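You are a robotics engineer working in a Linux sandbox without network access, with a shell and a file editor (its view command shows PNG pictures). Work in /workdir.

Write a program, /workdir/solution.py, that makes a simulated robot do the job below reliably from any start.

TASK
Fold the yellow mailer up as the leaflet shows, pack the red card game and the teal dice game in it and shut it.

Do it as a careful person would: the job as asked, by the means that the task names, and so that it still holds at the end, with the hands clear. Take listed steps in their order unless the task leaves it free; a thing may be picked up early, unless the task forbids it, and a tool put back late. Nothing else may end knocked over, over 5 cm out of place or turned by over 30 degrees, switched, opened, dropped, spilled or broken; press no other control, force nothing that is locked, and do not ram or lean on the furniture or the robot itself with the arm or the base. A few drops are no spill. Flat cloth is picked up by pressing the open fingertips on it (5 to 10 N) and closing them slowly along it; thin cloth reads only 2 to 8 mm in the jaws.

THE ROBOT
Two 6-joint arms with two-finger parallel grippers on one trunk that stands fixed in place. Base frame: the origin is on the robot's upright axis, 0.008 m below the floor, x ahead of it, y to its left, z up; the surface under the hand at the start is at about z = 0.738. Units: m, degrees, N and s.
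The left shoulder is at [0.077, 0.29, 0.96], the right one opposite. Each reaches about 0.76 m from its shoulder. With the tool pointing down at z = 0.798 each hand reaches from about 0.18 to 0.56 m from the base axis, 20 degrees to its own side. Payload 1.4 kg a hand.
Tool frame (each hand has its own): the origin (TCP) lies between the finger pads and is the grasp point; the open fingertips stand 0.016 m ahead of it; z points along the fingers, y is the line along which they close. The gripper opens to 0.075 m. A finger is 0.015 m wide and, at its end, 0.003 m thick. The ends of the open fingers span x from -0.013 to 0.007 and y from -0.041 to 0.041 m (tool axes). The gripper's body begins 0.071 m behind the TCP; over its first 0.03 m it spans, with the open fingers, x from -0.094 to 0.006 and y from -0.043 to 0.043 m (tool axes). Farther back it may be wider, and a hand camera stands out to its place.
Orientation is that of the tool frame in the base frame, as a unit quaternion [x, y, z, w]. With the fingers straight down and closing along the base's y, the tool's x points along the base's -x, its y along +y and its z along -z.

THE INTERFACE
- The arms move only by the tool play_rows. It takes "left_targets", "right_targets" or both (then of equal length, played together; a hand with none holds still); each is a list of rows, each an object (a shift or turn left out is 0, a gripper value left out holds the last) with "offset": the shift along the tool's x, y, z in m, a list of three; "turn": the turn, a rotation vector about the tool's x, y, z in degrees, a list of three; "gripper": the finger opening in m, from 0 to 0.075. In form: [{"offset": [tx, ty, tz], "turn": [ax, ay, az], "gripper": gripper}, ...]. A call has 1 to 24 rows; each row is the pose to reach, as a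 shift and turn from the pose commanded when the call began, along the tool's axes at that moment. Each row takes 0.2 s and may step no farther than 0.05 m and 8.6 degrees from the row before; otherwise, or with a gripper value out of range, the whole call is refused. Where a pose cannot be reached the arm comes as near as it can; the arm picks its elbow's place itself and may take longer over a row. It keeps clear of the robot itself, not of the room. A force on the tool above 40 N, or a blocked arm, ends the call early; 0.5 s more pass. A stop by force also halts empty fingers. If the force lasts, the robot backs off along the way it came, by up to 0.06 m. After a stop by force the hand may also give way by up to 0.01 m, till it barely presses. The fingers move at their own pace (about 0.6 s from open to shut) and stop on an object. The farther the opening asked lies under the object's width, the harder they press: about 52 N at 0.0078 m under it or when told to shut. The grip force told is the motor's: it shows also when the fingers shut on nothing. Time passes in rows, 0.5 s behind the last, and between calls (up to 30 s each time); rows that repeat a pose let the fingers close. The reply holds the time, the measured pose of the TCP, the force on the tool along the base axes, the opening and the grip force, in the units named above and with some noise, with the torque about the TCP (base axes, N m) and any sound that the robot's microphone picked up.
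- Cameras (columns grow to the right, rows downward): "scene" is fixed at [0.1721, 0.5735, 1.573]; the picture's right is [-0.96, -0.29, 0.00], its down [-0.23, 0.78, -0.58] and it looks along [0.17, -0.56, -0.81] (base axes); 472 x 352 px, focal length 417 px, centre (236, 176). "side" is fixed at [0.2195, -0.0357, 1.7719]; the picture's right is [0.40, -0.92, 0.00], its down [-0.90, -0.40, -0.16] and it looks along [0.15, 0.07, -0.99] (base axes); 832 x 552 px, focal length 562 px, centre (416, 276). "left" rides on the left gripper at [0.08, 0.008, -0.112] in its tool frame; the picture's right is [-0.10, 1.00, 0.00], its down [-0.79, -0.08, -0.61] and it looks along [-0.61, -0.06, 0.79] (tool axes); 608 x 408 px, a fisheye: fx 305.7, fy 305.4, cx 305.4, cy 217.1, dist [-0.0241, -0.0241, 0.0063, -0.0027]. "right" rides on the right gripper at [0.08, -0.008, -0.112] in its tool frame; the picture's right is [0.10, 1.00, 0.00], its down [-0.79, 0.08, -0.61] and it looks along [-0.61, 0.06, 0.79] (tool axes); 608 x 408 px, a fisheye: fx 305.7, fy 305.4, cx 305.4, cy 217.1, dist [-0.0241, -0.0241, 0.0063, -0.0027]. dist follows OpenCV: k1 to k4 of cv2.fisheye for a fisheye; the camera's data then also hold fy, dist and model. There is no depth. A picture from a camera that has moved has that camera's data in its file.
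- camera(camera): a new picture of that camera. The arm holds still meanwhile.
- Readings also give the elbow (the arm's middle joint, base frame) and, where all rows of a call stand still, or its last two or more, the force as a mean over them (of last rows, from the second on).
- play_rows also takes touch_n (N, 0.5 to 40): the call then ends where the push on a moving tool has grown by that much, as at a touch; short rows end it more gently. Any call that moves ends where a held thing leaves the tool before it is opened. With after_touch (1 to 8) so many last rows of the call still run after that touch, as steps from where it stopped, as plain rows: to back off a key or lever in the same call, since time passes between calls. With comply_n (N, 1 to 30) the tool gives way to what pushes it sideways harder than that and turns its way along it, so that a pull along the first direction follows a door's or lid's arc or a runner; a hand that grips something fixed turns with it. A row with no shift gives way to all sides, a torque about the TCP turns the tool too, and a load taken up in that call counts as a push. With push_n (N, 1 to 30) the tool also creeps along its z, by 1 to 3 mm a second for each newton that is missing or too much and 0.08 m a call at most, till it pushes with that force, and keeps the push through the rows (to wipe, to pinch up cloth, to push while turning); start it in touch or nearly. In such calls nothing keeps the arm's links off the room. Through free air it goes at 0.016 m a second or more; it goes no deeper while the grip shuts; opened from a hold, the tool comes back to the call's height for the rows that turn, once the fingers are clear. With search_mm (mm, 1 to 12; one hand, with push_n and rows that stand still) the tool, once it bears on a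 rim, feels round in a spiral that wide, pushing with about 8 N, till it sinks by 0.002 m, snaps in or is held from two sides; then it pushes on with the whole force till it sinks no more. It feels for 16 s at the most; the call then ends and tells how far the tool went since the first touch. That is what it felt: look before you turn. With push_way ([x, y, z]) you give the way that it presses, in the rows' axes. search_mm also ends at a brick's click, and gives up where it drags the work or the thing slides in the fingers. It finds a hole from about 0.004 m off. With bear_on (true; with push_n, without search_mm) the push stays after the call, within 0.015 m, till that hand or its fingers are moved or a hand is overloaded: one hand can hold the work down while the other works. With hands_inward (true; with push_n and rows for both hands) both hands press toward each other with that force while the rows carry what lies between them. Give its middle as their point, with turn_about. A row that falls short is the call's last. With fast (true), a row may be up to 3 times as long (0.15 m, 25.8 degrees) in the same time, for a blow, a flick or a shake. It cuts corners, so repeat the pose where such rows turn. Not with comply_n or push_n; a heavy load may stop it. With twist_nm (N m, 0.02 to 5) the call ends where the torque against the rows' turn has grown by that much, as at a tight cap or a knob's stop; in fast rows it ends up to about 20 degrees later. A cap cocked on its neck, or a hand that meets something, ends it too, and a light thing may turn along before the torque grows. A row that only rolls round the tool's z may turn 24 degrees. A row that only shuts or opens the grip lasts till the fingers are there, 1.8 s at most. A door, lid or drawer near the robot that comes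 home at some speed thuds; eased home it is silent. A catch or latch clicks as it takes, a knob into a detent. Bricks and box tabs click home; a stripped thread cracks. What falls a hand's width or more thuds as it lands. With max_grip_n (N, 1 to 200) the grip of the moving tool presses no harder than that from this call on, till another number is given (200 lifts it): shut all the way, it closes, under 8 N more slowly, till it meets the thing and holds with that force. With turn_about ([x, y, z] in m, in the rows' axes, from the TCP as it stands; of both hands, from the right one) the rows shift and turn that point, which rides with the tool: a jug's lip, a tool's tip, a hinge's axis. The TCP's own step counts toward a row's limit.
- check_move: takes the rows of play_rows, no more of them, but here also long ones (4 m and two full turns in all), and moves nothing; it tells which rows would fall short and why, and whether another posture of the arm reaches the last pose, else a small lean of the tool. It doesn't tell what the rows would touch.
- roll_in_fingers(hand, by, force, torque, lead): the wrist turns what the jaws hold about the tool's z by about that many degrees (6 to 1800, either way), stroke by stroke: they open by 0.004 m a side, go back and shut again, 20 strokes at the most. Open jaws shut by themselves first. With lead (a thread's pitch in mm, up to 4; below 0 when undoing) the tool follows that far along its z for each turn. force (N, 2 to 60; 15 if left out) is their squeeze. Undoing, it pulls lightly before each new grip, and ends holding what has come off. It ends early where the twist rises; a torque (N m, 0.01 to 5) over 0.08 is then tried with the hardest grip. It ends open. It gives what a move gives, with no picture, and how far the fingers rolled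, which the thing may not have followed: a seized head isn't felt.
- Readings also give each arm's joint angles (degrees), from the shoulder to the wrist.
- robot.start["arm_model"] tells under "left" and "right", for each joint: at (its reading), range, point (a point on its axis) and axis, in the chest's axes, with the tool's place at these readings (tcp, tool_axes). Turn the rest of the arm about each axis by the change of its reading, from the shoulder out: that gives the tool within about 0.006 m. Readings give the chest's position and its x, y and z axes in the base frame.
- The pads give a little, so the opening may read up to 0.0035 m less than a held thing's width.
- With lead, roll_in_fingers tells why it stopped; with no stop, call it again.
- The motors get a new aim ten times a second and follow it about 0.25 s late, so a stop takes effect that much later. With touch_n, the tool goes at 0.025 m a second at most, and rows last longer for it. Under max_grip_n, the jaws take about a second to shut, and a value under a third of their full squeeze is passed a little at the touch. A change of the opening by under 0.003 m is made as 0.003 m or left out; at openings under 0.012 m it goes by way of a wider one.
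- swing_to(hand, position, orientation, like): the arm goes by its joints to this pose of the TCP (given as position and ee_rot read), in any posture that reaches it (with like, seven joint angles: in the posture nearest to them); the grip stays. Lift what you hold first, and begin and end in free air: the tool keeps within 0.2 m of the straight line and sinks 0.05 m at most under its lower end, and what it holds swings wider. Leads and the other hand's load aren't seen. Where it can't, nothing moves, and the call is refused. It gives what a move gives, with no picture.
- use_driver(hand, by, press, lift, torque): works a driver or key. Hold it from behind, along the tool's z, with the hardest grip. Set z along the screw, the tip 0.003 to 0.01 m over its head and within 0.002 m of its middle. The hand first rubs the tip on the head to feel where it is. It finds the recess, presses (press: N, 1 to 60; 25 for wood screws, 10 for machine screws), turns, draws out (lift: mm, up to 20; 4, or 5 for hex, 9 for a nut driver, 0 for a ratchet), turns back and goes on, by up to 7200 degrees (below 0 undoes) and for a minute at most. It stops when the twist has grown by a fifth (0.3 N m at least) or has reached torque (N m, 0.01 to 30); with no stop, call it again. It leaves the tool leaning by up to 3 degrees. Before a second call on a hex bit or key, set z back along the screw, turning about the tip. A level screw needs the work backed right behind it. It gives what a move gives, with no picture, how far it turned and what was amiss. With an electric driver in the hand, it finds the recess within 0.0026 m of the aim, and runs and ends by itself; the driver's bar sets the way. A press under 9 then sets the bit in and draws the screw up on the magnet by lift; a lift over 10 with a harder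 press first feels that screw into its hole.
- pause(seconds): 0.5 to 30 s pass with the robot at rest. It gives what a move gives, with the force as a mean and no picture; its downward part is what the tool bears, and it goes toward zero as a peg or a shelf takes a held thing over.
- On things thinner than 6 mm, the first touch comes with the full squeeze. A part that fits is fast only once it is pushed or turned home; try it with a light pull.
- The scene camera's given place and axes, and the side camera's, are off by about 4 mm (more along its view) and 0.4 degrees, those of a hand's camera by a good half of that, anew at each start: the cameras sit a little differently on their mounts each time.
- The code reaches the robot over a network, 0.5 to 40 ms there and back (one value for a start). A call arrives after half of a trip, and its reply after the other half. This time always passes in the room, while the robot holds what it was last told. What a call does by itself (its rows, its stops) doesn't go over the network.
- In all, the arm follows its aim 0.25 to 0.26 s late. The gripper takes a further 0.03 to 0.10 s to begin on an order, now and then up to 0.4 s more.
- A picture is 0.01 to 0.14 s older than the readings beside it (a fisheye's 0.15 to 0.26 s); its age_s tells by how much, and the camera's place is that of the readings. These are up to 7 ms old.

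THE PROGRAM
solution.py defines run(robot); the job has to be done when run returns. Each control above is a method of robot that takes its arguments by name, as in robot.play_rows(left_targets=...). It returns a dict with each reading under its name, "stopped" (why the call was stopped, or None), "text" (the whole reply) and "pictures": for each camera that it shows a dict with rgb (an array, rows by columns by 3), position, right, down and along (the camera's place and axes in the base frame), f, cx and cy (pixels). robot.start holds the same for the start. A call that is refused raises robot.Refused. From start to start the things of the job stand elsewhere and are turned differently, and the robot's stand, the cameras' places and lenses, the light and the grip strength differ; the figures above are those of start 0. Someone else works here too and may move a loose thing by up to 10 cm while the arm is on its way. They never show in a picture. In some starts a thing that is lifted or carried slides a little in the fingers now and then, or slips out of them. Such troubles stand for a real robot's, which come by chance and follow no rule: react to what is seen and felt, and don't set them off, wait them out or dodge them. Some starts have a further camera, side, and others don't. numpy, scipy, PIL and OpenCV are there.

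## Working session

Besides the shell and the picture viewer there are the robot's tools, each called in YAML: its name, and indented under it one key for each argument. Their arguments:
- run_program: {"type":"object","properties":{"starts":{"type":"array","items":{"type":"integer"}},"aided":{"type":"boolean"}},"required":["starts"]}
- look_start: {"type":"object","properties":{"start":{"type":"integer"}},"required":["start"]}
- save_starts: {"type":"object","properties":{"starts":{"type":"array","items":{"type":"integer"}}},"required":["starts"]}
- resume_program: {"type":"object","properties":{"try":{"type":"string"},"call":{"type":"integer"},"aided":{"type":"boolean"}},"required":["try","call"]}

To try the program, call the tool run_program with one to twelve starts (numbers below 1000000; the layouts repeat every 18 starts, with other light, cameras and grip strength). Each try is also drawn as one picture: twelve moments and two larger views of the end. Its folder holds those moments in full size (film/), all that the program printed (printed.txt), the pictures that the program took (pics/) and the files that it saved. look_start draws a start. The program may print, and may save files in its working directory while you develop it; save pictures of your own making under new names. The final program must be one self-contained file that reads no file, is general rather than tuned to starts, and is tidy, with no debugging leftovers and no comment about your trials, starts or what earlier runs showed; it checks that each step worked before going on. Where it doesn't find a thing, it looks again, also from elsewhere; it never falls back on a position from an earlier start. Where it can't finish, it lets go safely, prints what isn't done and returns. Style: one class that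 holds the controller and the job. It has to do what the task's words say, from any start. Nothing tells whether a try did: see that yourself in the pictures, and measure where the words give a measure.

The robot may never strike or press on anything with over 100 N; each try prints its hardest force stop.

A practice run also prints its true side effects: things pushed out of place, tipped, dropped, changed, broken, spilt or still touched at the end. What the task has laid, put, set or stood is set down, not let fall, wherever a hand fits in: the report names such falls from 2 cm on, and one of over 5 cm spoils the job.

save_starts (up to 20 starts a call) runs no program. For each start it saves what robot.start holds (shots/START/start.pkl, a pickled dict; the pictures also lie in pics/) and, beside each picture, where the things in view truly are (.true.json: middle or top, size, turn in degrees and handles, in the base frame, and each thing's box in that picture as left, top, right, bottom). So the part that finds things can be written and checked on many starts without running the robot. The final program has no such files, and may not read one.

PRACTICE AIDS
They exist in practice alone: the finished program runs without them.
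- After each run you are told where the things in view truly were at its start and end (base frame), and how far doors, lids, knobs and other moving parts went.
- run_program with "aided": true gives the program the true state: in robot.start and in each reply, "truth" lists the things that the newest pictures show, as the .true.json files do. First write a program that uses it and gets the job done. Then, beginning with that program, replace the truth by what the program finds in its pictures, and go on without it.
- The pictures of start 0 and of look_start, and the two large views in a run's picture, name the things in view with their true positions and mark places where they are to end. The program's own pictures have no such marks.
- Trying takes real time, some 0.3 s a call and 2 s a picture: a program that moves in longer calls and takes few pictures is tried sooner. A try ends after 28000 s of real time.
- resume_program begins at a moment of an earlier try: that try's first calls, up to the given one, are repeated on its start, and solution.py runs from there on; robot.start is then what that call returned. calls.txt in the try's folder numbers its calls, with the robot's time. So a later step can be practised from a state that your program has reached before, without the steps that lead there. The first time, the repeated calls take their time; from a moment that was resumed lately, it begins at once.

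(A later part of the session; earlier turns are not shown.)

View /workdir/v/m.png

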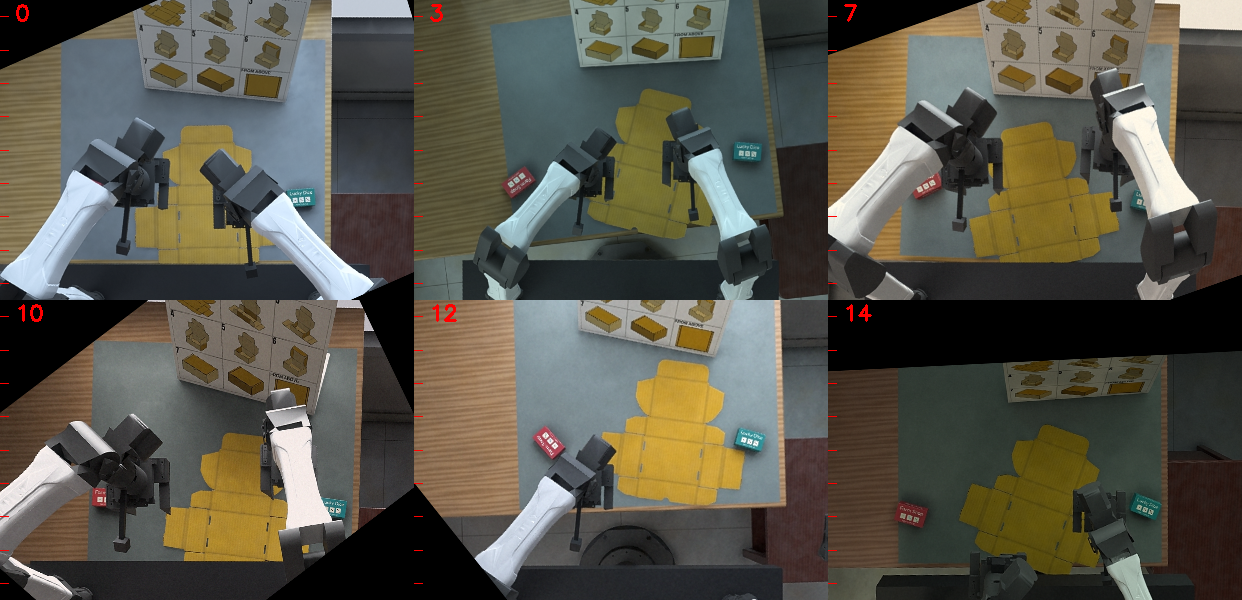

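```bash
cd /workdir && ls && wc -l src/*.py && cat src/p1_head.py
```

```text
base0.py
build.py
cal1.pkl
cal1.py
cal2.pkl
cal2.py
cal3.py
cal4.py
core.py
d1.py
d2.py
dry.py
e1.py
e10.py
e11.py
e12.py
e13.py
e2.py
e3.py
e4.py
e5.py
e6.py
e7.py
e8.py
e9.py
ed.py
fake.py
fr.py
k1.py
k2.py
kin0.py
lag.py
last.sh
lib_dev.py
mont.py
offl.py
opt.py
pics
rec.pkl
runs
seq.py
sh.sh
shots
show.sh
solution.py
src
src_059
start0
t.py
t1.py
t2.pkl
t2.py
t3.py
t4.py
v
   78 src/dev.py
  332 src/p1_head.py
  212 src/p2_ctl.py
  192 src/p3_vis.py
  296 src/p4_job.py
 1110 total
"""Fold a roll-end mailer from its flat blank, pack two games into it and shut it.

Lengths are in mm and angles in degrees. The mailer's frame sits on the table under the middle of
its floor: u runs toward the lid, v to the left, w up. A waypoint of a hand is written for the left
hand and mirrored for the right one, so that positive v always means the hand's own side.
"""
import re

import cv2
import numpy as np
from scipy.ndimage import map_coordinates
from scipy.optimize import least_squares
from scipy.spatial.transform import Rotation

X, Y, Z = np.eye(3)
LEFT, RIGHT = 1, -1
HAND = {LEFT: 'left', RIGHT: 'right'}
DOWN = np.diag([-1.0, 1.0, -1.0])
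FINGERTIP = 16.0
OPEN = 75.0
JOINT_RANGE = np.array([[-148, -88, 2, -88, 2, -118], [173, 118, 175, 88, 178, 118]], float)
JOINT_LAG = np.array([0.25, 0.82, 0.47, 0.44, 0.53, 0.43])
JOINT_STIFFNESS = np.array([72, 72, 72, 10, 12, 12.0])  # N m per radian
FLEX = 0.09  # how much the links bend, unseen, for each degree that a joint gives way
TABLE_GUESS = 730.0

# Errors of an arm: six joint offsets, shift of its base, sag of shoulder and wrist, seat of its camera.
ARM_ERROR = np.r_[np.zeros(9), 1.2, 8.5, np.zeros(6)]
ARM_SPREAD = np.r_[1.5, 1.5, 1.5, 3, 3, 3, 12, 6, 6, 1.0, 3.0, 3, 3, 3, 0.3, 0.3, 0.3]

CARD = 3.0
HALF_DEPTH, HALF_WIDTH, HEIGHT = 64.0, 93.5, 60.5
EAR_HINGE, EAR_TIP, SIDE_TIP, WING_HINGE, LID_LENGTH = 90.0, 148.5, 215.0, 82.0, 125.5
# A point and the axis of each crease of the lid, when that stands upright on the finished tray.
LID_CREASE = np.array([HALF_DEPTH, 0, HEIGHT]), -Y
WING_CREASE = np.array([HALF_DEPTH, WING_HINGE, 0]), Z
TUCK_CREASE = np.array([HALF_DEPTH, 0, HEIGHT + LID_LENGTH]), -Y


def both_sides(half):
    return half + [(u, -v) for u, v in reversed(half)]


def blank_panels():
    """Each panel of the flat blank: its parent, a point of its crease, the way it extends, its outline."""
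    panels = {
        'floor': (None, (0, 0), (1, 0), both_sides([(-64, 93.5), (64, 93.5)])),
        'front': ('floor', (-64, 0), (-1, 0), both_sides([(-64, 90), (-123, 90), (-123, 10), (-114, 4)])),
        'back': ('floor', (64, 0), (1, 0), both_sides([(64, 90), (123.5, 90)])),
        'lid': ('back', (123.5, 0), (1, 0), both_sides([(123.5, 82), (249, 82)])),
        'tuck': ('lid', (249, 0), (1, 0), both_sides([(249, 78), (281, 78), (295, 72), (301, 58)])),
    }
    ear = [(67, 90), (67, 144), (71, 148.5), (106, 148.5), (119, 123), (121, 90)]
    tab = [(62, 159), (59.5, 215), (46, 215), (45, 218), (23, 218), (22, 215)]
    wing = [(126, 82), (128, 92), (133, 101), (142, 110), (156, 120), (178, 131.5), (225, 131.5), (241.5, 82)]
    for side in HAND:
        for name, parent, crease, outline in (
                ('outer', 'floor', 93.5, [(-66, 93.5), (66, 93.5), (66, 152.5), (-66, 152.5)]),
                ('top', ('outer', side), 152.5, [(-62, 152.5), (62, 152.5), (62, 159), (-62, 159)]),
                ('inner', ('top', side), 159, tab + [(-u, v) for u, v in reversed(tab)]),
                ('front ear', 'front', 90, [(-u, v) for u, v in ear]),
                ('back ear', 'back', 90, ear),
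                ('wing', 'lid', 82, wing)):
            panels[name, side] = (parent, (0, side * crease), (0, side), [(u, side * v) for u, v in outline])
    return panels


PANELS = blank_panels()
NAMES = list(PANELS)
# The mailer's state is x, y, table height, yaw and then the fold angle of each panel; FOLD indexes these.
FOLD = {name: 3 + i for i, name in enumerate(NAMES) if i}


def blank_chart():
    """Which panel lies at each half millimetre of the flat blank (-1 for none)."""
    chart = np.full((1280, 1280), -1, np.int32)
    for i, (_, _, _, outline) in enumerate(PANELS.values()):
        cv2.fillPoly(chart, [np.round(np.array(outline)[:, ::-1] * 2 + 640).astype(np.int32)], i)
    return chart


def blank_rims(spacing=5.0):
    """Samples along the rims of all panels: panel number, place and outward direction in the flat blank."""
    samples = []
    for i, (_, _, _, outline) in enumerate(PANELS.values()):
        corners = np.c_[outline, np.full(len(outline), CARD / 2)]
        following = np.roll(corners, -1, 0)
        winding = np.sign(np.cross(corners, following)[:, 2].sum())
        for a, b in zip(corners, following):
            count = int(np.linalg.norm(b - a) / spacing)
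            outward = winding * np.cross(unit(b - a), Z)
            samples += [(i, a + (b - a) * (k + 0.5) / count, outward) for k in range(count)]
    return [np.array(column) for column in zip(*samples)]


def hangs_on(name, crease):
    return name == crease or (name is not None and hangs_on(PANELS[name][0], crease))


def unit(vector):
    return vector / (np.linalg.norm(vector, axis=-1, keepdims=True) + 1e-12)


def turn(axis, angle=1.0):
    return cv2.Rodrigues(np.radians(angle) * np.asarray(axis, float))[0]


def pose(axes=np.eye(3), origin=(0, 0, 0)):
    matrix = np.eye(4)
    matrix[:3, :3], matrix[:3, 3] = axes, origin
    return matrix


def carry(matrix, points):
    return np.asarray(points, float) @ matrix[:3, :3].T + matrix[:3, 3]


def nudged(matrix, change):
    """The pose shifted by change[:3] and turned about its own origin by change[3:], along the base axes."""
    return pose(turn(change[3:]) @ matrix[:3, :3], matrix[:3, 3] + change[:3])


def difference(a, b):
    return np.r_[a[:3, 3] - b[:3, 3], Rotation.from_matrix(a[:3, :3] @ b[:3, :3].T).as_rotvec(degrees=True)]


def polar(radius, angle):
    return radius * np.cos(np.radians(angle)), radius * np.sin(np.radians(angle))


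CHART = blank_chart()
RIM_PANEL, RIM_PLACE, RIM_OUTWARD = blank_rims()
MOVED_BY = np.array([[hangs_on(name, crease) for crease in NAMES] for name in NAMES])


def mailer_frame(state):
    return pose(turn(Z, state[3]), state[:3])


def panel_poses(state):
    """The pose that takes each panel from the flat blank to the base frame, and its crease's point and axis."""
    poses, pivots, axes = [mailer_frame(state)], [state[:3]], [Z]
    for name in NAMES[1:]:
        parent, point, way, _ = PANELS[name]
        above, pivot, axis = poses[NAMES.index(parent)], np.r_[point, CARD / 2], np.r_[way[1], -way[0], 0]
        bend = turn(axis, state[FOLD[name]])
        poses.append(above @ pose(bend, pivot - bend @ pivot))
        pivots.append(carry(above, pivot))
        axes.append(above[:3, :3] @ axis)
    return np.array(poses), np.array(pivots), np.array(axes)


def first_hit(poses, eye, rays):
    """For each ray from the eye, the nearest panel that it meets (-1 for none) and how far away."""
    start = np.einsum('pji,pj->pi', poses[:, :3, :3], eye - poses[:, :3, 3])[:, None]
    way = rays @ poses[:, :3, :3]
    reach = (CARD / 2 - start[..., 2]) / (way[..., 2] + 1e-12)
    cell = np.clip((start[..., :2] + reach[..., None] * way[..., :2]) * 2 + 640.5, 0, 1279).astype(int)
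    met = (CHART[cell[..., 0], cell[..., 1]] == np.arange(len(poses))[:, None]) & (reach > 0)
    reach = np.where(met, reach, 1e6)
    return np.where(met.any(0), reach.argmin(0), -1), reach.min(0)


def arm_chain(side, joints):
    """The tool's pose at these joint angles, and the places of shoulder, elbow and both wrist joints."""
    axes = turn(Z, -side * joints[0])
    places = [np.array([60.0, 300.0 * side, 960.0]) + axes @ [20, 0, 0]]
    for angle, link in ((joints[1], [0, 0, 264]), (joints[2] - 90, [245, 0, 60]), (joints[3], [74, 0, 0])):
        axes = axes @ turn(Y, angle)
        places.append(places[-1] + axes @ link)
    axes = axes @ turn(Z, side * (joints[4] - 90)) @ turn(X, -side * joints[5]) @ turn(Y, 90)
    return pose(axes, places[-1] + axes @ [44, 0, 166.4]), places


def arm_joints(side, tool):
    """The joint angles that put the tool at this pose, whatever their ranges."""
    axes = tool[:3, :3]
    wrist = carry(tool, [-44, 0, -166.4]) - [60, 300 * side, 960]
    heading = np.degrees(np.arctan2(wrist[1], wrist[0]))
    plane = turn(Z, heading)
    along = plane.T @ axes[:, 2]
    yaw, pitch = np.degrees([np.arcsin(np.clip(along[1], -1, 1)), np.arctan2(-along[2], along[0])])
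    hand = plane @ turn(Y, pitch)
    rest = (hand @ turn(Z, yaw)).T @ axes @ turn(Y, -90)
    out, _, up = plane.T @ (wrist - hand @ [74, 0, 0]) - [20, 0, 0]
    upper, fore, span = 264.0, np.hypot(245, 60), np.hypot(out, up)
    lift = np.arccos(np.clip((upper ** 2 + span ** 2 - fore ** 2) / (2 * upper * span), -1, 1))
    bend = np.arccos(np.clip((upper ** 2 + fore ** 2 - span ** 2) / (2 * upper * fore), -1, 1))
    shoulder = 90 - np.degrees(np.arctan2(up, out) + lift)
    elbow = 180 - np.degrees(bend - np.arctan2(60, 245))
    roll = np.degrees(np.arctan2(rest[2, 1], rest[1, 1]))
    return np.array([-side * heading, shoulder, elbow, pitch - shoulder - elbow + 90, 90 + side * yaw, -side * roll])


def joint_errors(joints, error):
    """How far each joint truly stands beyond its reading: an offset, and sag under the hand's weight."""
    upper, fore, hand = np.radians(np.cumsum(joints[1:4]) - [0, 90, 90])
    overhang = (0.074 + 0.03 * np.sin(np.radians(joints[4]))) * np.cos(hand)
    stretch = 0.264 * np.sin(upper) + 0.25 * np.cos(fore) + overhang
    return error[:6] + [0, error[9] * (stretch - 0.35), 0, error[10] * (overhang - 0.05), 0, 0]


def true_tool(side, joints, error):
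    return pose(origin=error[6:9]) @ arm_chain(side, joints + joint_errors(joints, error))[0]


def joints_for(side, tool, error):
    """The readings at which the tool truly has this pose."""
    true = arm_joints(side, pose(origin=-error[6:9]) @ tool)
    return true - joint_errors(true - error[:6], error)


def joints_in_range(side, tool, error, pad):
    """Joint readings for this pose of the tool; where it is out of reach, only the fingertip keeps its place."""
    low, high = JOINT_RANGE[0] + [2, 2, 28, 4, 3, 2], JOINT_RANGE[1] - [2, 2, 2, 4, 2, 2]
    joints, tip = joints_for(side, tool, error), [0, side * pad, FINGERTIP]
    for _ in range(6 * np.any((joints < low) | (joints > high))):
        joints = np.clip(joints, low, high)
        moves = levers(side, joints, pad) * ((joints > low) & (joints < high))[:, None]
        missing = (carry(tool, tip) - carry(true_tool(side, joints, error), tip)) / 1000
        joints += np.degrees(moves @ np.linalg.solve(moves.T @ moves + 0.03 ** 2 * np.eye(3), missing))
    return np.clip(joints, low, high)


def levers(side, joints, pad):
    """How far a fingertip, pad mm out from the tool's middle, moves (m) for a radian of each joint."""
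    tips = [carry(arm_chain(side, joints + step)[0], [0, side * pad, FINGERTIP]) for step in np.eye(7, 6) * 0.01]
    return np.degrees(np.array(tips[:6]) - tips[6]) / 10


def hand_parts(side, gap):
    """The corners of the convex parts of a hand in its tool frame: fingers, rail, motor and camera."""
    def block(xs, ys, zs):
        return np.array([(x, y, z) for x in xs for y in ys for z in zs], float)

    levels = ((16, -5, 3), (-6, -27, 6.5), (-45, -92, 20), (-58, -92, 22))
    parts = [np.vstack([block((6, back), (jaw * gap / 2, jaw * (gap / 2 + thick)), [z]) for z, back, thick in pair])
             for jaw in (1, -1) for pair in zip(levels, levels[1:])]
    return parts + [block((-94, 6), (-43, 43), (-58, -80)), block((-72, -16), (-28, 28), (-80, -195)),
                    block((64, 98), (side * 7 - 17, side * 7 + 17), (-104, -136))]


def project(view, points):
    """The pixels (column, row) at which a camera sees these points of the base frame."""
    lens = view['lens']
    x, y, z = np.moveaxis((points - view['pose'][:3, 3]) @ view['pose'][:3, :3], -1, 0)
    if lens.get('model') == 'fisheye':
        radius = np.hypot(x, y) + 1e-9
        angle = np.minimum(np.arctan2(radius, z), 1.5)
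        scale = angle * np.polyval(np.r_[np.asarray(lens['dist'])[::-1], 1], angle ** 2) / radius
    else:
        scale = 1 / np.maximum(z, 1.0)
    return np.stack([lens['cx'] + lens['f'] * scale * x, lens['cy'] + lens.get('fy', lens['f']) * scale * y], -1)


def sample(image, pixels, outside=0.0):
    return map_coordinates(image, [pixels[..., 1], pixels[..., 0]], order=1, cval=outside)


def ramp(value, low, high):
    return np.clip((value - low) / (high - low), 0, 1)


def blend(value, table):
    """Interpolate between the rows of a table that is keyed by value."""
    return np.array([np.interp(value, list(table), column) for column in zip(*table.values())])


def at(u, v, w, tilt=0.0, pitch=0.0, yaw=0.0, gap=0.0, finger=0.0, force=(0, 0, 0)):
    """A waypoint: where a fingertip is in the mailer's frame, how the hand is held and what it pushes with (N).

    tilt leans the hand out to its own side, pitch leans it back toward the robot, and yaw swings its
    camera from the robot's side outward. finger picks the pad that is meant: +1 the outer one (the far
    one at yaw 90), -1 the other one, 0 the middle between them.
    """
    return np.array([u, v, w, tilt, pitch, yaw, gap, finger, *force], float)


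def pushing(u=0.0, v=0.0, w=0.0):
    return at(0, 0, 0, force=(u, v, w))


def unloaded(point):
    return np.r_[point[:8], 0, 0, 0]


def tool_at(side, frame, point):
    u, v, w, tilt, pitch, yaw, gap, finger = point[:8]
    axes = turn(X, -side * tilt) @ turn(Y, -pitch) @ turn(Z, -side * yaw) @ DOWN
    return frame @ pose(axes, [u, side * v, w] - axes @ [0, side * finger * gap / 2, FINGERTIP])


def standing(point):
    """The waypoint raised so that its height is that of the fingertips' lowest corner."""
    corners = carry(tool_at(LEFT, np.eye(4), point), np.vstack(hand_parts(LEFT, point[6])[:6]))
    return point + at(0, 0, point[2] - corners[:, 2].min())


def waypoint_of(side, frame, tool, gap, finger=0.0, force=(0, 0, 0)):
    local = np.linalg.inv(frame) @ tool
    u, v, w = carry(local, [0, side * finger * gap / 2, FINGERTIP])
    tilt, pitch, yaw = Rotation.from_matrix(local[:3, :3] @ DOWN).as_euler('XYZ', degrees=True)
    return at(u, side * v, w, -side * tilt, -pitch, -side * yaw, gap, finger, force)


def turned(point, pivot, axis, angle, share=1.0):
    """A waypoint and its force carried round an axis; the hand turns along by this share of the angle."""
    bend = turn(axis, angle)
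    axes = turn(axis, share * angle) @ tool_at(LEFT, np.eye(4), point)[:3, :3]
    held = waypoint_of(LEFT, np.eye(4), pose(axes), 0)[3:6]
    return np.r_[pivot + bend @ (point[:3] - pivot), held, point[6:8], bend @ point[8:]]


def swung(point, crease, angle, share=0.0):
    """A waypoint carried round a crease of the flat blank."""
    _, place, way, _ = PANELS[crease if crease in PANELS else (crease, LEFT)]
    return turned(point, np.r_[place, CARD / 2], [way[1], -way[0], 0], angle, share)


def withdrawn(point, distance, gap=None):
    """The waypoint drawn back along the fingers, without its force."""
    back = unloaded(point) - at(*distance * tool_at(LEFT, np.eye(4), point)[:3, 2])
    return back if gap is None else np.r_[back[:6], gap, back[7:]]


def viewpoint(eye, subject):
    """The waypoint that puts a hand's camera at eye, with the subject just above the open fingers."""
    u, v, w = np.subtract(subject, eye)
    axes = turn(Z, np.degrees(np.arctan2(v, u))) @ turn(Y, 22 - np.degrees(np.arctan2(np.hypot(u, v), -w))) @ DOWN
    return waypoint_of(LEFT, np.eye(4), pose(axes, eye - axes @ [80, 7, -112]), OPEN)
```

```bash
cd /workdir && cat src/p2_ctl.py
```

```text
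class MailerJob:
    """Controller, perception and the steps of the job."""

    def __init__(self, robot):
        self.robot = robot
        self.reading = robot.start
        self.error = {side: ARM_ERROR.copy() for side in HAND}
        self.lag = {side: np.array([-JOINT_LAG, JOINT_LAG]) for side in HAND}
        self.heading = {side: np.zeros(6) for side in HAND}
        self.command = {side: self.read_tool(side) for side in HAND}
        self.aim = {side: self.read_joints(side) for side in HAND}
        self.gap = {side: OPEN for side in HAND}
        self.gripping = set()
        self.clicks = 0
        self.pad = {side: 0.0 for side in HAND}
        self.force = {side: np.zeros(3) for side in HAND}
        self.strain = {side: np.zeros(6) for side in HAND}
        self.state = np.r_[0, 0, TABLE_GUESS, np.zeros(len(NAMES))]

    # ---- Readings and motion

    @property
    def frame(self):
        return mailer_frame(self.state)

    def read_tool(self, side):
        axes = Rotation.from_quat(self.reading[HAND[side] + '_ee_rot']).as_matrix()
        return pose(axes, 1000 * np.asarray(self.reading[HAND[side] + '_position']))

    def read_joints(self, side):
        return arm_joints(side, self.read_tool(side))

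    def read_gap(self, side):
        return 1000 * self.reading[HAND[side] + '_width']

    def give(self, side):
        """How far each joint is held back from its command by more than its own friction."""
        return arm_joints(side, self.command[side]) - self.read_joints(side) - self.friction(side)

    def friction(self, side):
        share = (self.heading[side] + 1) / 2
        return (1 - share) * self.lag[side][0] + share * self.lag[side][1]

    def tool(self, side):
        return true_tool(side, self.read_joints(side) - FLEX * self.give(side), self.error[side])

    def where(self, side, finger=0.0):
        """The waypoint at which a hand truly is."""
        return waypoint_of(side, self.frame, self.tool(side), self.read_gap(side), finger)

    def target(self, side, finger=0.0):
        """The waypoint to which a hand was last sent."""
        tool = true_tool(side, self.aim[side], self.error[side])
        return waypoint_of(side, self.frame, tool, self.gap[side], finger, self.force[side])

    def felt(self, side):
        """The force with which a hand pushes, along its waypoint's axes, from how far its joints give way."""
        give = self.give(side)
        doubt = 0.3 + 0.1 * np.abs(give)
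        yielding = np.degrees(levers(side, self.read_joints(side), self.pad[side]) / JOINT_STIFFNESS[:, None])
        force = np.linalg.lstsq(yielding / doubt[:, None], give / doubt, rcond=None)[0]
        return force @ self.frame[:3, :3] * [1, side, 1]

    def swing(self, side, point):
        """Go to a waypoint in free air by an absolute command, after which the commanded pose is known."""
        self.aim[side] = joints_for(side, tool_at(side, self.frame, point), self.error[side])
        tool = self.command[side] = arm_chain(side, self.aim[side])[0]
        self.heading[side] = np.zeros(6)
        self.reading = self.robot.swing_to(hand=HAND[side], position=(tool[:3, 3] / 1000).tolist(),
                                           orientation=Rotation.from_matrix(tool[:3, :3]).as_quat().tolist())

    def go(self, paths, step=25.0, **options):
        """Lead the hands through their waypoints together, by at most step mm a row."""
        count = max(map(len, paths.values()))
        paths = {side: np.array([self.target(side, path[0][7]), *path, *[path[-1]] * (count - len(path))])
                 for side, path in paths.items()}
        rows = {side: [] for side in paths}
        for leg in np.diff(list(paths.values()), axis=1).swapaxes(0, 1):
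            length = np.linalg.norm(leg[:, :3], axis=1) + np.abs(leg[:, 6]) / 2 + 2 * np.linalg.norm(leg[:, 8:], axis=1)
            count = int(max(length.max() / step, np.linalg.norm(leg[:, 3:6], axis=1).max() / 6)) + 1
            for change, (side, path) in zip(leg, paths.items()):
                start = rows[side][-1] if rows[side] else path[0]
                rows[side] += [start + change * (k + 1) / count for k in range(count)]
        return self.play({side: [self.lead(side, row) for row in rows[side]] for side in rows}, **options)

    def lead(self, side, point):
        """The command for a waypoint: each soft joint is sent on by what the push and its friction hold it back."""
        self.pad[side] = point[6] * point[7] / 2
        joints = joints_in_range(side, tool_at(side, self.frame, point), self.error[side], self.pad[side])
        force = self.frame[:3, :3] @ (point[8:] * [1, side, 1])
        strain = (1 + FLEX) * np.degrees(levers(side, joints, self.pad[side]) @ force / JOINT_STIFFNESS)
        change = joints + strain - self.aim[side] - self.strain[side]
        self.heading[side] = np.clip(self.heading[side] + change / 0.12, -1, 1)
        self.aim[side], self.strain[side], self.gap[side], self.force[side] = joints, strain, point[6], point[8:]
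        joints = joints + strain + self.friction(side)
        return arm_chain(side, np.clip(joints, JOINT_RANGE[0] + 1, JOINT_RANGE[1] - 1))[0], point[6]

    def play(self, plan, tries=8, **options):
        """Send lists of (pose, gap) to the arms. A stop because card has slid out of the jaws is passed over."""
        rows = {side: [(self.command[side], None)] for side in plan}
        for entries in zip(*plan.values()):
            steps = [difference(tool, rows[side][-1][0]) for side, (tool, _) in zip(plan, entries)]
            count = int(max(max(np.linalg.norm(s[:3]) / 48, np.linalg.norm(s[3:]) / 8.4) for s in steps)) + 1
            for side, step, (_, gap) in zip(plan, steps, entries):
                start = rows[side][-1][0]
                rows[side] += [(nudged(start, step * (k + 1) / count), gap) for k in range(count)]
        total = max(map(len, rows.values()))
        for first in range(1, total, 24):
            targets = {}
            for side in plan:
                back = np.linalg.inv(self.command[side])
                steps = [(difference(back @ tool, np.eye(4)), gap) for tool, gap in rows[side][first:first + 24]]
                targets[HAND[side] + '_targets'] = [
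                    {'offset': (s[:3] / 1000).tolist(), 'turn': s[3:].tolist(),
                     'gripper': 0.0 if side in self.gripping else float(np.clip(gap, 0, OPEN)) / 1000}
                    for s, gap in steps]
                self.command[side] = rows[side][first + len(steps) - 1][0]
            self.reading = self.robot.play_rows(**targets, **options)
            self.clicks += str(self.reading.get('heard')).count('click')
            stopped = self.reading['stopped']
            if stopped:
                row = first + int(re.search(r'row (\d+)', stopped + ' row 1')[1]) - 1
                left = {side: [(self.command[side], self.gap[side])] * (total - row) for side in HAND}
                left.update({side: rows[side][row:] for side in plan})
                self.command = {side: self.read_tool(side) for side in HAND}
                if 'left the tool' in stopped and tries:
                    return self.play(left, tries - 1, **options)
            if stopped or 'out of reach' in self.reading['text']:
                raise RuntimeError('a move ended early')

    def grip(self, force, *sides):
        """Shut the fingers with this force, and keep them pressing until let_go."""
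        self.gripping |= set(sides)
        self.play({side: [(self.command[side], 0.0)] * 4 for side in sides}, max_grip_n=force)
        self.gap.update({side: self.read_gap(side) for side in sides})

    def jaws(self, gap, *sides):
        """Move only the fingers."""
        self.gripping -= set(sides)
        self.gap.update(dict.fromkeys(sides, gap))
        self.play({side: [(self.command[side], gap)] * 3 for side in sides}, max_grip_n=200)

    def learn_lag(self, side, trust):
        """After a move through free air, note by how much each joint has stayed behind its command."""
        behind = np.clip(arm_joints(side, self.command[side]) - self.read_joints(side), -2.5, 2.5)
        for way, lag in zip((-1, 1), self.lag[side]):
            lag += trust * (behind - lag) * (way * self.heading[side] > 0.9)

    def settle(self, *sides, within=1.2):
        """In free air, creep up on the last waypoint until the fingertips are there."""
        for _ in range(3):
            plan = {}
            for side in sides:
                if np.linalg.norm((self.where(side) - self.target(side))[:3]) > within:
                    self.learn_lag(side, 0.8)
                    missing = self.aim[side] - self.read_joints(side)
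                    self.heading[side] = np.where(np.abs(missing) > 0.08, np.sign(missing), self.heading[side])
                    plan[side] = [self.lead(side, self.target(side))]
            if not plan:
                break
            self.play(plan)

    def bend(self, side, path, first, last, back=None, stride=12.0):
        """Push a panel along path(angle), a stride at a time, harder while the finger lags; then ease it back.

        Gives False if the finger stalls or comes off the path.
        """
        angles = np.linspace(first, last, 150)
        points = np.array([path(angle) for angle in angles])
        along = np.r_[0, np.cumsum(np.linalg.norm(np.diff(points[:, :3], axis=0), axis=1))]
        ways, push, done, stalls = unit(np.gradient(points[:, :3], axis=0)), 0.0, 0.0, 0
        while done < along[-1] - 2 and stalls < 6:
            goal = np.abs(along - done - stride).argmin()
            self.go({side: [points[goal] + pushing(*push * ways[goal])]}, step=7)
            offsets = self.where(side, points[goal, 7])[:3] - points[:, :3]
            nearest = np.linalg.norm(offsets, axis=1).argmin()
            reached = along[nearest] + offsets[nearest] @ ways[nearest]
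            if np.linalg.norm(np.cross(offsets[nearest], ways[nearest])) > 18:
                break
            push = np.clip(push + 0.1 * (along[goal] - reached) + 0.3 * stalls, -4, 5)
            done, stalls = max(done, reached), (stalls + 1) * (reached < done + 1)
        if back is not None:
            retreat = np.linspace(angles[nearest], min(back, (first + angles[nearest]) / 2), 7)
            self.go({side: [unloaded(path(angle)) for angle in retreat]}, step=15)
        return done > along[-1] - 6

    def steer(self, side, path):
        """Keep a fingertip on its waypoints against a load that isn't known well. Gives False if it strays."""
        extra = np.zeros(3)
        for point in path:
            self.go({side: [point + pushing(*extra)]}, step=8)
            missing = (point - self.where(side, point[7]))[:3]
            extra = np.clip(extra + 0.11 * missing, -4, 4)
            if np.linalg.norm(missing) > 20:
                return False
        return True

    def land(self, points):
        """Lower fingertips gently onto their waypoints, and only then press."""
        self.go({side: [unloaded(point) + at(0, 0, 35)] for side, point in points.items()})
        self.go({side: [unloaded(point) + at(0, 0, 7)] for side, point in points.items()}, step=9)
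        self.settle(*points, within=2.5)
        self.go({side: [unloaded(point), point] for side, point in points.items()}, step=8)

    def rise(self, *sides, height=40.0):
        """Stop pushing and lift the fingertips straight up."""
        here = {side: unloaded(self.target(side)) for side in sides}
        self.go({side: [point, point + at(0, 0, height)] for side, point in here.items()}, step=15)

    def hover(self, points, height=90.0):
        self.go({side: [np.r_[point[:2], height, unloaded(point)[3:]]] for side, point in points.items()})
```

```bash
cd /workdir && cat src/p3_vis.py
```

```text
    # ---- Seeing the mailer

    def shoot(self, side):
        """A picture from a hand camera, with its corrected pose, its yellow parts and the robot masked out."""
        lens = self.robot.camera(camera=HAND[side])['pictures'][HAND[side]]
        given = pose(np.c_[lens['right'], lens['down'], lens['along']], 1000 * np.asarray(lens['position']))
        given[:3, :3] = Rotation.from_matrix(given[:3, :3]).as_matrix()
        mount = np.linalg.inv(self.read_tool(side)) @ given
        view = {'lens': lens, 'mount': mount, 'joints': self.read_joints(side),
                'pose': self.tool(side) @ nudged(mount, self.error[side][11:])}
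        red, green, blue = cv2.split(cv2.GaussianBlur(lens['rgb'].astype(np.float32), (0, 0), 0.8) + 4)
        view['colours'] = red, green, blue
        view['yellow'] = ramp(1 - blue / green, 0.4, 0.52) * ramp(green / red, 0.55, 0.63)
        view['chroma'] = green - blue
        view['shade'] = np.log(red + green)
        view['hidden'] = self.robot_mask(view, side)
        return view

    def robot_mask(self, view, owner):
        """Where the hands and the other arm stand in a hand camera's picture, or its lens shows nothing."""
        lens = view['lens']
        mask = np.ones(lens['rgb'].shape[:2], np.uint8)
        cv2.circle(mask, (int(lens['cx']), int(lens['cy'])), int(0.94 * lens['f']), 0, -1)
        for side in HAND:
            parts = hand_parts(side, self.read_gap(side))
            parts = [carry(self.tool(side), part) for part in (parts[:-1] if side == owner else parts)]
            if side != owner:
                joints = arm_chain(side, self.read_joints(side))[1]
                joints.append(joints[-1] + 85 * unit((joints[-1] - joints[0]) * [1, 1, 0]))
                around = 52 * np.r_[np.eye(3), -np.eye(3)]
                parts += [np.r_[a + around, b + around] for a, b in zip(joints, joints[1:])]
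            for part in parts:
                points = (part[:, None] + part[None]).reshape(-1, 3) / 2
                points = points[unit(points - view['pose'][:3, 3]) @ view['pose'][:3, 2] > 0.1]
                if len(points):
                    cv2.fillConvexPoly(mask, cv2.convexHull(project(view, points).astype(np.int32)), 1)
        return cv2.dilate(mask, np.ones((17, 17), np.uint8)).astype(np.float32)

    @staticmethod
    def visible_rims(view, poses, chosen=slice(None)):
        """The samples of the panels' rims that should show as edges in a view."""
        panel, eye = RIM_PANEL[chosen], view['pose'][:3, 3]
        axes = poses[panel, :3, :3]
        place = np.einsum('nij,nj->ni', axes, RIM_PLACE[chosen]) + poses[panel, :3, 3]
        outward, face = np.einsum('nij,nj->ni', axes, RIM_OUTWARD[chosen]), axes[:, :, 2]
        across = unit(np.cross(place - eye, np.cross(face, outward)))
        across *= np.sign((across * outward).sum(1, keepdims=True))
        distance = np.linalg.norm(place - eye, axis=1)
        inner, inner_reach = first_hit(poses, eye, unit(place - 2 * across - eye))
        outer, outer_reach = first_hit(poses, eye, unit(place + 3.5 * across - eye))
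        parallel = np.abs((poses[outer, :3, 2] * face).sum(1)) > 0.9
        keep = (inner == panel) & ((outer < 0) | (~parallel & (outer_reach > distance - 8)))
        place = place + face * np.sign(((eye - place) * face).sum(1, keepdims=True)) * CARD / 2
        pixel = project(view, place)
        keep &= sample(view['hidden'], pixel, 1.0) < 0.5
        place, across, pixel = place[keep], across[keep], pixel[keep]
        along = unit(project(view, place + np.cross(face, outward)[keep]) - pixel)
        normal = along[:, ::-1] * [1, -1]
        scale = ((project(view, place + across) - pixel) * normal).sum(1)
        return {'panel': panel[keep], 'place': place, 'across': across, 'pixel': pixel, 'scale': np.abs(scale),
                'normal': normal * np.sign(scale)[:, None], 'outline': outer[keep] < 0}

    @staticmethod
    def edge_strength(view, rims, span):
        """How much like the expected edge the picture looks at each half pixel across each rim sample."""
        offsets = np.arange(-span - 3, span + 3.1, 0.5)
        pixels = rims['pixel'][:, None] + offsets[:, None] * rims['normal'][:, None]
        yellow, chroma, shade = (sample(view[key], pixels) for key in ('yellow', 'chroma', 'shade'))
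        seen = sample(view['hidden'], pixels, 1.0) < 0.5
        inside, outside = yellow[:, :-12], yellow[:, 12:]
        drop = (chroma[:, 3:-9] - chroma[:, 9:-3]) / (np.maximum(chroma, 0).max(1, keepdims=True) + 10)
        outline = np.maximum(drop, 0) * inside * (1 - outside)
        inner = np.tanh(5 * np.abs(shade[:, 3:-9] - shade[:, 9:-3])) * inside * outside
        return offsets[6:-6], np.where(rims['outline'][:, None], outline, inner) * seen[:, :-12] * seen[:, 12:]

    def align(self, views, state, spread, slack, spans):
        """Fit the mailer's state, and the views' poses, to the edges in the pictures.

        spread and slack say how far the state and a view's pose may be off; spans are the pixels searched
        in each pass. Gives the state, and for each view its fitted pose, that pose's weight and the rims.
        """
        free = np.flatnonzero(spread)
        prior = 1 / np.r_[spread[free], np.tile(slack, len(views))] ** 2
        change, fitted, results = np.zeros(len(prior)), state.copy(), []
        for span in spans:
            poses, pivots, axes = panel_poses(fitted)
            rows, misses, weights, results = [], [], [], []
            for k, view in enumerate(views):
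                own = slice(len(free) + 6 * k, len(free) + 6 * k + 6)
                view = dict(view, pose=nudged(view['pose'], change[own]))
                rims = self.visible_rims(view, poses)
                offsets, strength = self.edge_strength(view, rims, span)
                best = (strength * np.exp(-0.5 * (offsets / span) ** 2)).argmax(1)
                near = strength ** 2 * (np.abs(offsets - offsets[best][:, None]) < 1.1) + 1e-12
                rims['miss'] = near @ offsets / near.sum(1)
                rims['found'] = strength[np.arange(len(best)), best] > 0.25
                push = rims['across'] * rims['scale'][:, None]
                swings = np.radians(np.einsum('npi,ni->np', np.cross(axes, rims['place'][:, None] - pivots), push))
                row = np.zeros((len(push), len(prior)))
                row[:, :len(free)] = np.c_[push, swings * MOVED_BY[rims['panel']]][:, free]
                row[:, own] = -np.c_[push, np.radians(np.cross(rims['place'] - view['pose'][:3, 3], push))]
                rows.append(row)
                misses.append(rims['miss'])
                weights.append(rims['found'] * np.where(rims['outline'], 0.5, 0.1))
                results.append({'own': own, 'rims': rims})
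            rows, misses, weights = np.vstack(rows), np.concatenate(misses), np.concatenate(weights)
            step = np.zeros(len(prior))
            for width in span * np.array([0.6, 0.4, 0.25, 0.25]):
                weighted = rows.T * weights / (1 + ((misses - rows @ step) / width) ** 2) ** 2 * min(1, 5 / span)
                step = np.linalg.solve(weighted @ rows + np.diag(prior), weighted @ misses - prior * change)
            change += step
            fitted[free] = state[free] + change[:len(free)]
            for view, result in zip(views, results):
                own = result['own']
                result.update(pose=nudged(view['pose'], change[own]), weight=weighted[own] @ rows[:, own])
        return fitted, results

    @staticmethod
    def agreement(results, panels=None, within=1.5):
        """The share of the expected edge samples that lie on an edge in the pictures, and their number."""
        hits = []
        for rims in (result['rims'] for result in results):
            counted = rims['outline'] if panels is None else np.isin(rims['panel'], [NAMES.index(p) for p in panels])
            hits += list((rims['found'] & (np.abs(rims['miss']) < within))[counted])
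        return sum(hits) / max(len(hits), 1), sum(hits)

    def search_table(self, views, state):
        """Place the mailer, folded as in state, where the pictures show yellow over the table."""
        cell = 6.0
        grid = np.stack(np.meshgrid(np.arange(-200, 1000, cell), np.arange(-750, 750, cell), [state[2]],
                                    indexing='ij'), -1)[:, :, 0]
        evidence = np.zeros(grid.shape[:2], np.float32)
        for view in views:
            pixels = project(view, grid)
            evidence += (2 * sample(view['yellow'], pixels) - 1) * (sample(view['hidden'], pixels, 1.0) < 0.5)
        patch = np.stack(np.meshgrid(*[np.arange(-52, 53) * cell] * 2, [0.0], indexing='ij'), -1)[:, :, 0]
        best, found = -np.inf, state.copy()
        for yaw in range(-180, 180, 3):
            flat = np.clip(patch @ turn(Z, yaw) * 2 + 640, 0, 1279).astype(int)
            shape = (CHART[flat[..., 0], flat[..., 1]] >= 0).astype(np.float32)
            _, score, _, (column, row) = cv2.minMaxLoc(cv2.matchTemplate(evidence, shape, cv2.TM_CCORR))
            if score > best:
                best, found[:3], found[3] = score, grid[row + 52, column + 52], yaw
        return found

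    def sight_blank(self, view):
        """The camera's pose as the flat blank's outline tells it, or None if that outline isn't seen."""
        _, results = self.align([view], self.state, np.zeros(len(self.state)), np.r_[25, 25, 25, 5, 5, 5],
                                (45, 45, 35, 25, 18, 12, 8, 5, 3, 3))
        share, count = self.agreement(results)
        if share < 0.6 or count < 70:
            return None
        floor = np.diag([0.7, 0.7, 0.7, 0.17, 0.17, 0.17]) ** 2
        doubt = np.linalg.inv(results[0]['weight'] + 1e-6 * np.eye(6)) + floor
        return {'joints': view['joints'], 'mount': view['mount'], 'weight': np.linalg.cholesky(np.linalg.inv(doubt)).T,
                'seen': np.linalg.inv(self.frame) @ results[0]['pose']}

    @staticmethod
    def sight_fingers(views):
        """A corner of each open fingertip, and the pixel where it shows in the hand's own pictures."""
        zoom, view, found = 4, dict(views[0], pose=views[0]['mount']), []
        chroma = np.mean([one['chroma'] for one in views], 0)
        for jaw in (1, -1):
            outline = np.array([(6, 37.7, 16), (6, 40.4, 16), (6, 43.8, -6), (-27, 37.8, -6), (-5, 37.8, 16)])
            pixels = project(view, outline * [1, jaw, 1])
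            shape = np.ones((24 * zoom, 28 * zoom), np.float32)
            cv2.fillPoly(shape, [np.round((pixels - pixels[0] + [14, 8]) * zoom).astype(np.int32)], 0)
            window = cv2.resize(cv2.getRectSubPix(chroma, (80, 80), pixels[0].tolist()), None, fx=zoom, fy=zoom)
            _, score, _, place = cv2.minMaxLoc(cv2.matchTemplate(window, shape, cv2.TM_CCOEFF_NORMED))
            if score > 0.85:
                found.append((view, outline[0] * [1, jaw, 1], pixels[0] + (np.array(place) + 0.5) / zoom - [26, 32]))
        return found

    def fit_arms(self, sightings, fingertips=()):
        """Find both arms' errors and the blank's place from the cameras' poses over the blank."""
        def unpack(x):
            return {side: ARM_ERROR + part * ARM_SPREAD for side, part in zip(HAND, np.split(x[4:], 2))}

        def misfit(x):
            error, frame, out = unpack(x), mailer_frame(x), [x[4:]]
            for side, (view, corner, pixel) in fingertips:
                out.append((project(dict(view, pose=nudged(view['mount'], error[side][11:])), corner) - pixel) / 0.5)
            for side, one in sightings:
                camera = true_tool(side, one['joints'], error[side]) @ nudged(one['mount'], error[side][11:])
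                out.append(one['weight'] @ difference(camera, frame @ one['seen']))
            return np.concatenate(out)

        start = np.concatenate([self.state[:4]] + [(self.error[side] - ARM_ERROR) / ARM_SPREAD for side in HAND])
        result = least_squares(misfit, start, method='lm', ftol=1e-4)
        self.state[:4], self.error = result.x[:4], unpack(result.x)
        return np.sqrt(np.mean(result.fun[-6 * len(sightings):].reshape(-1, 6) ** 2, axis=1))
```

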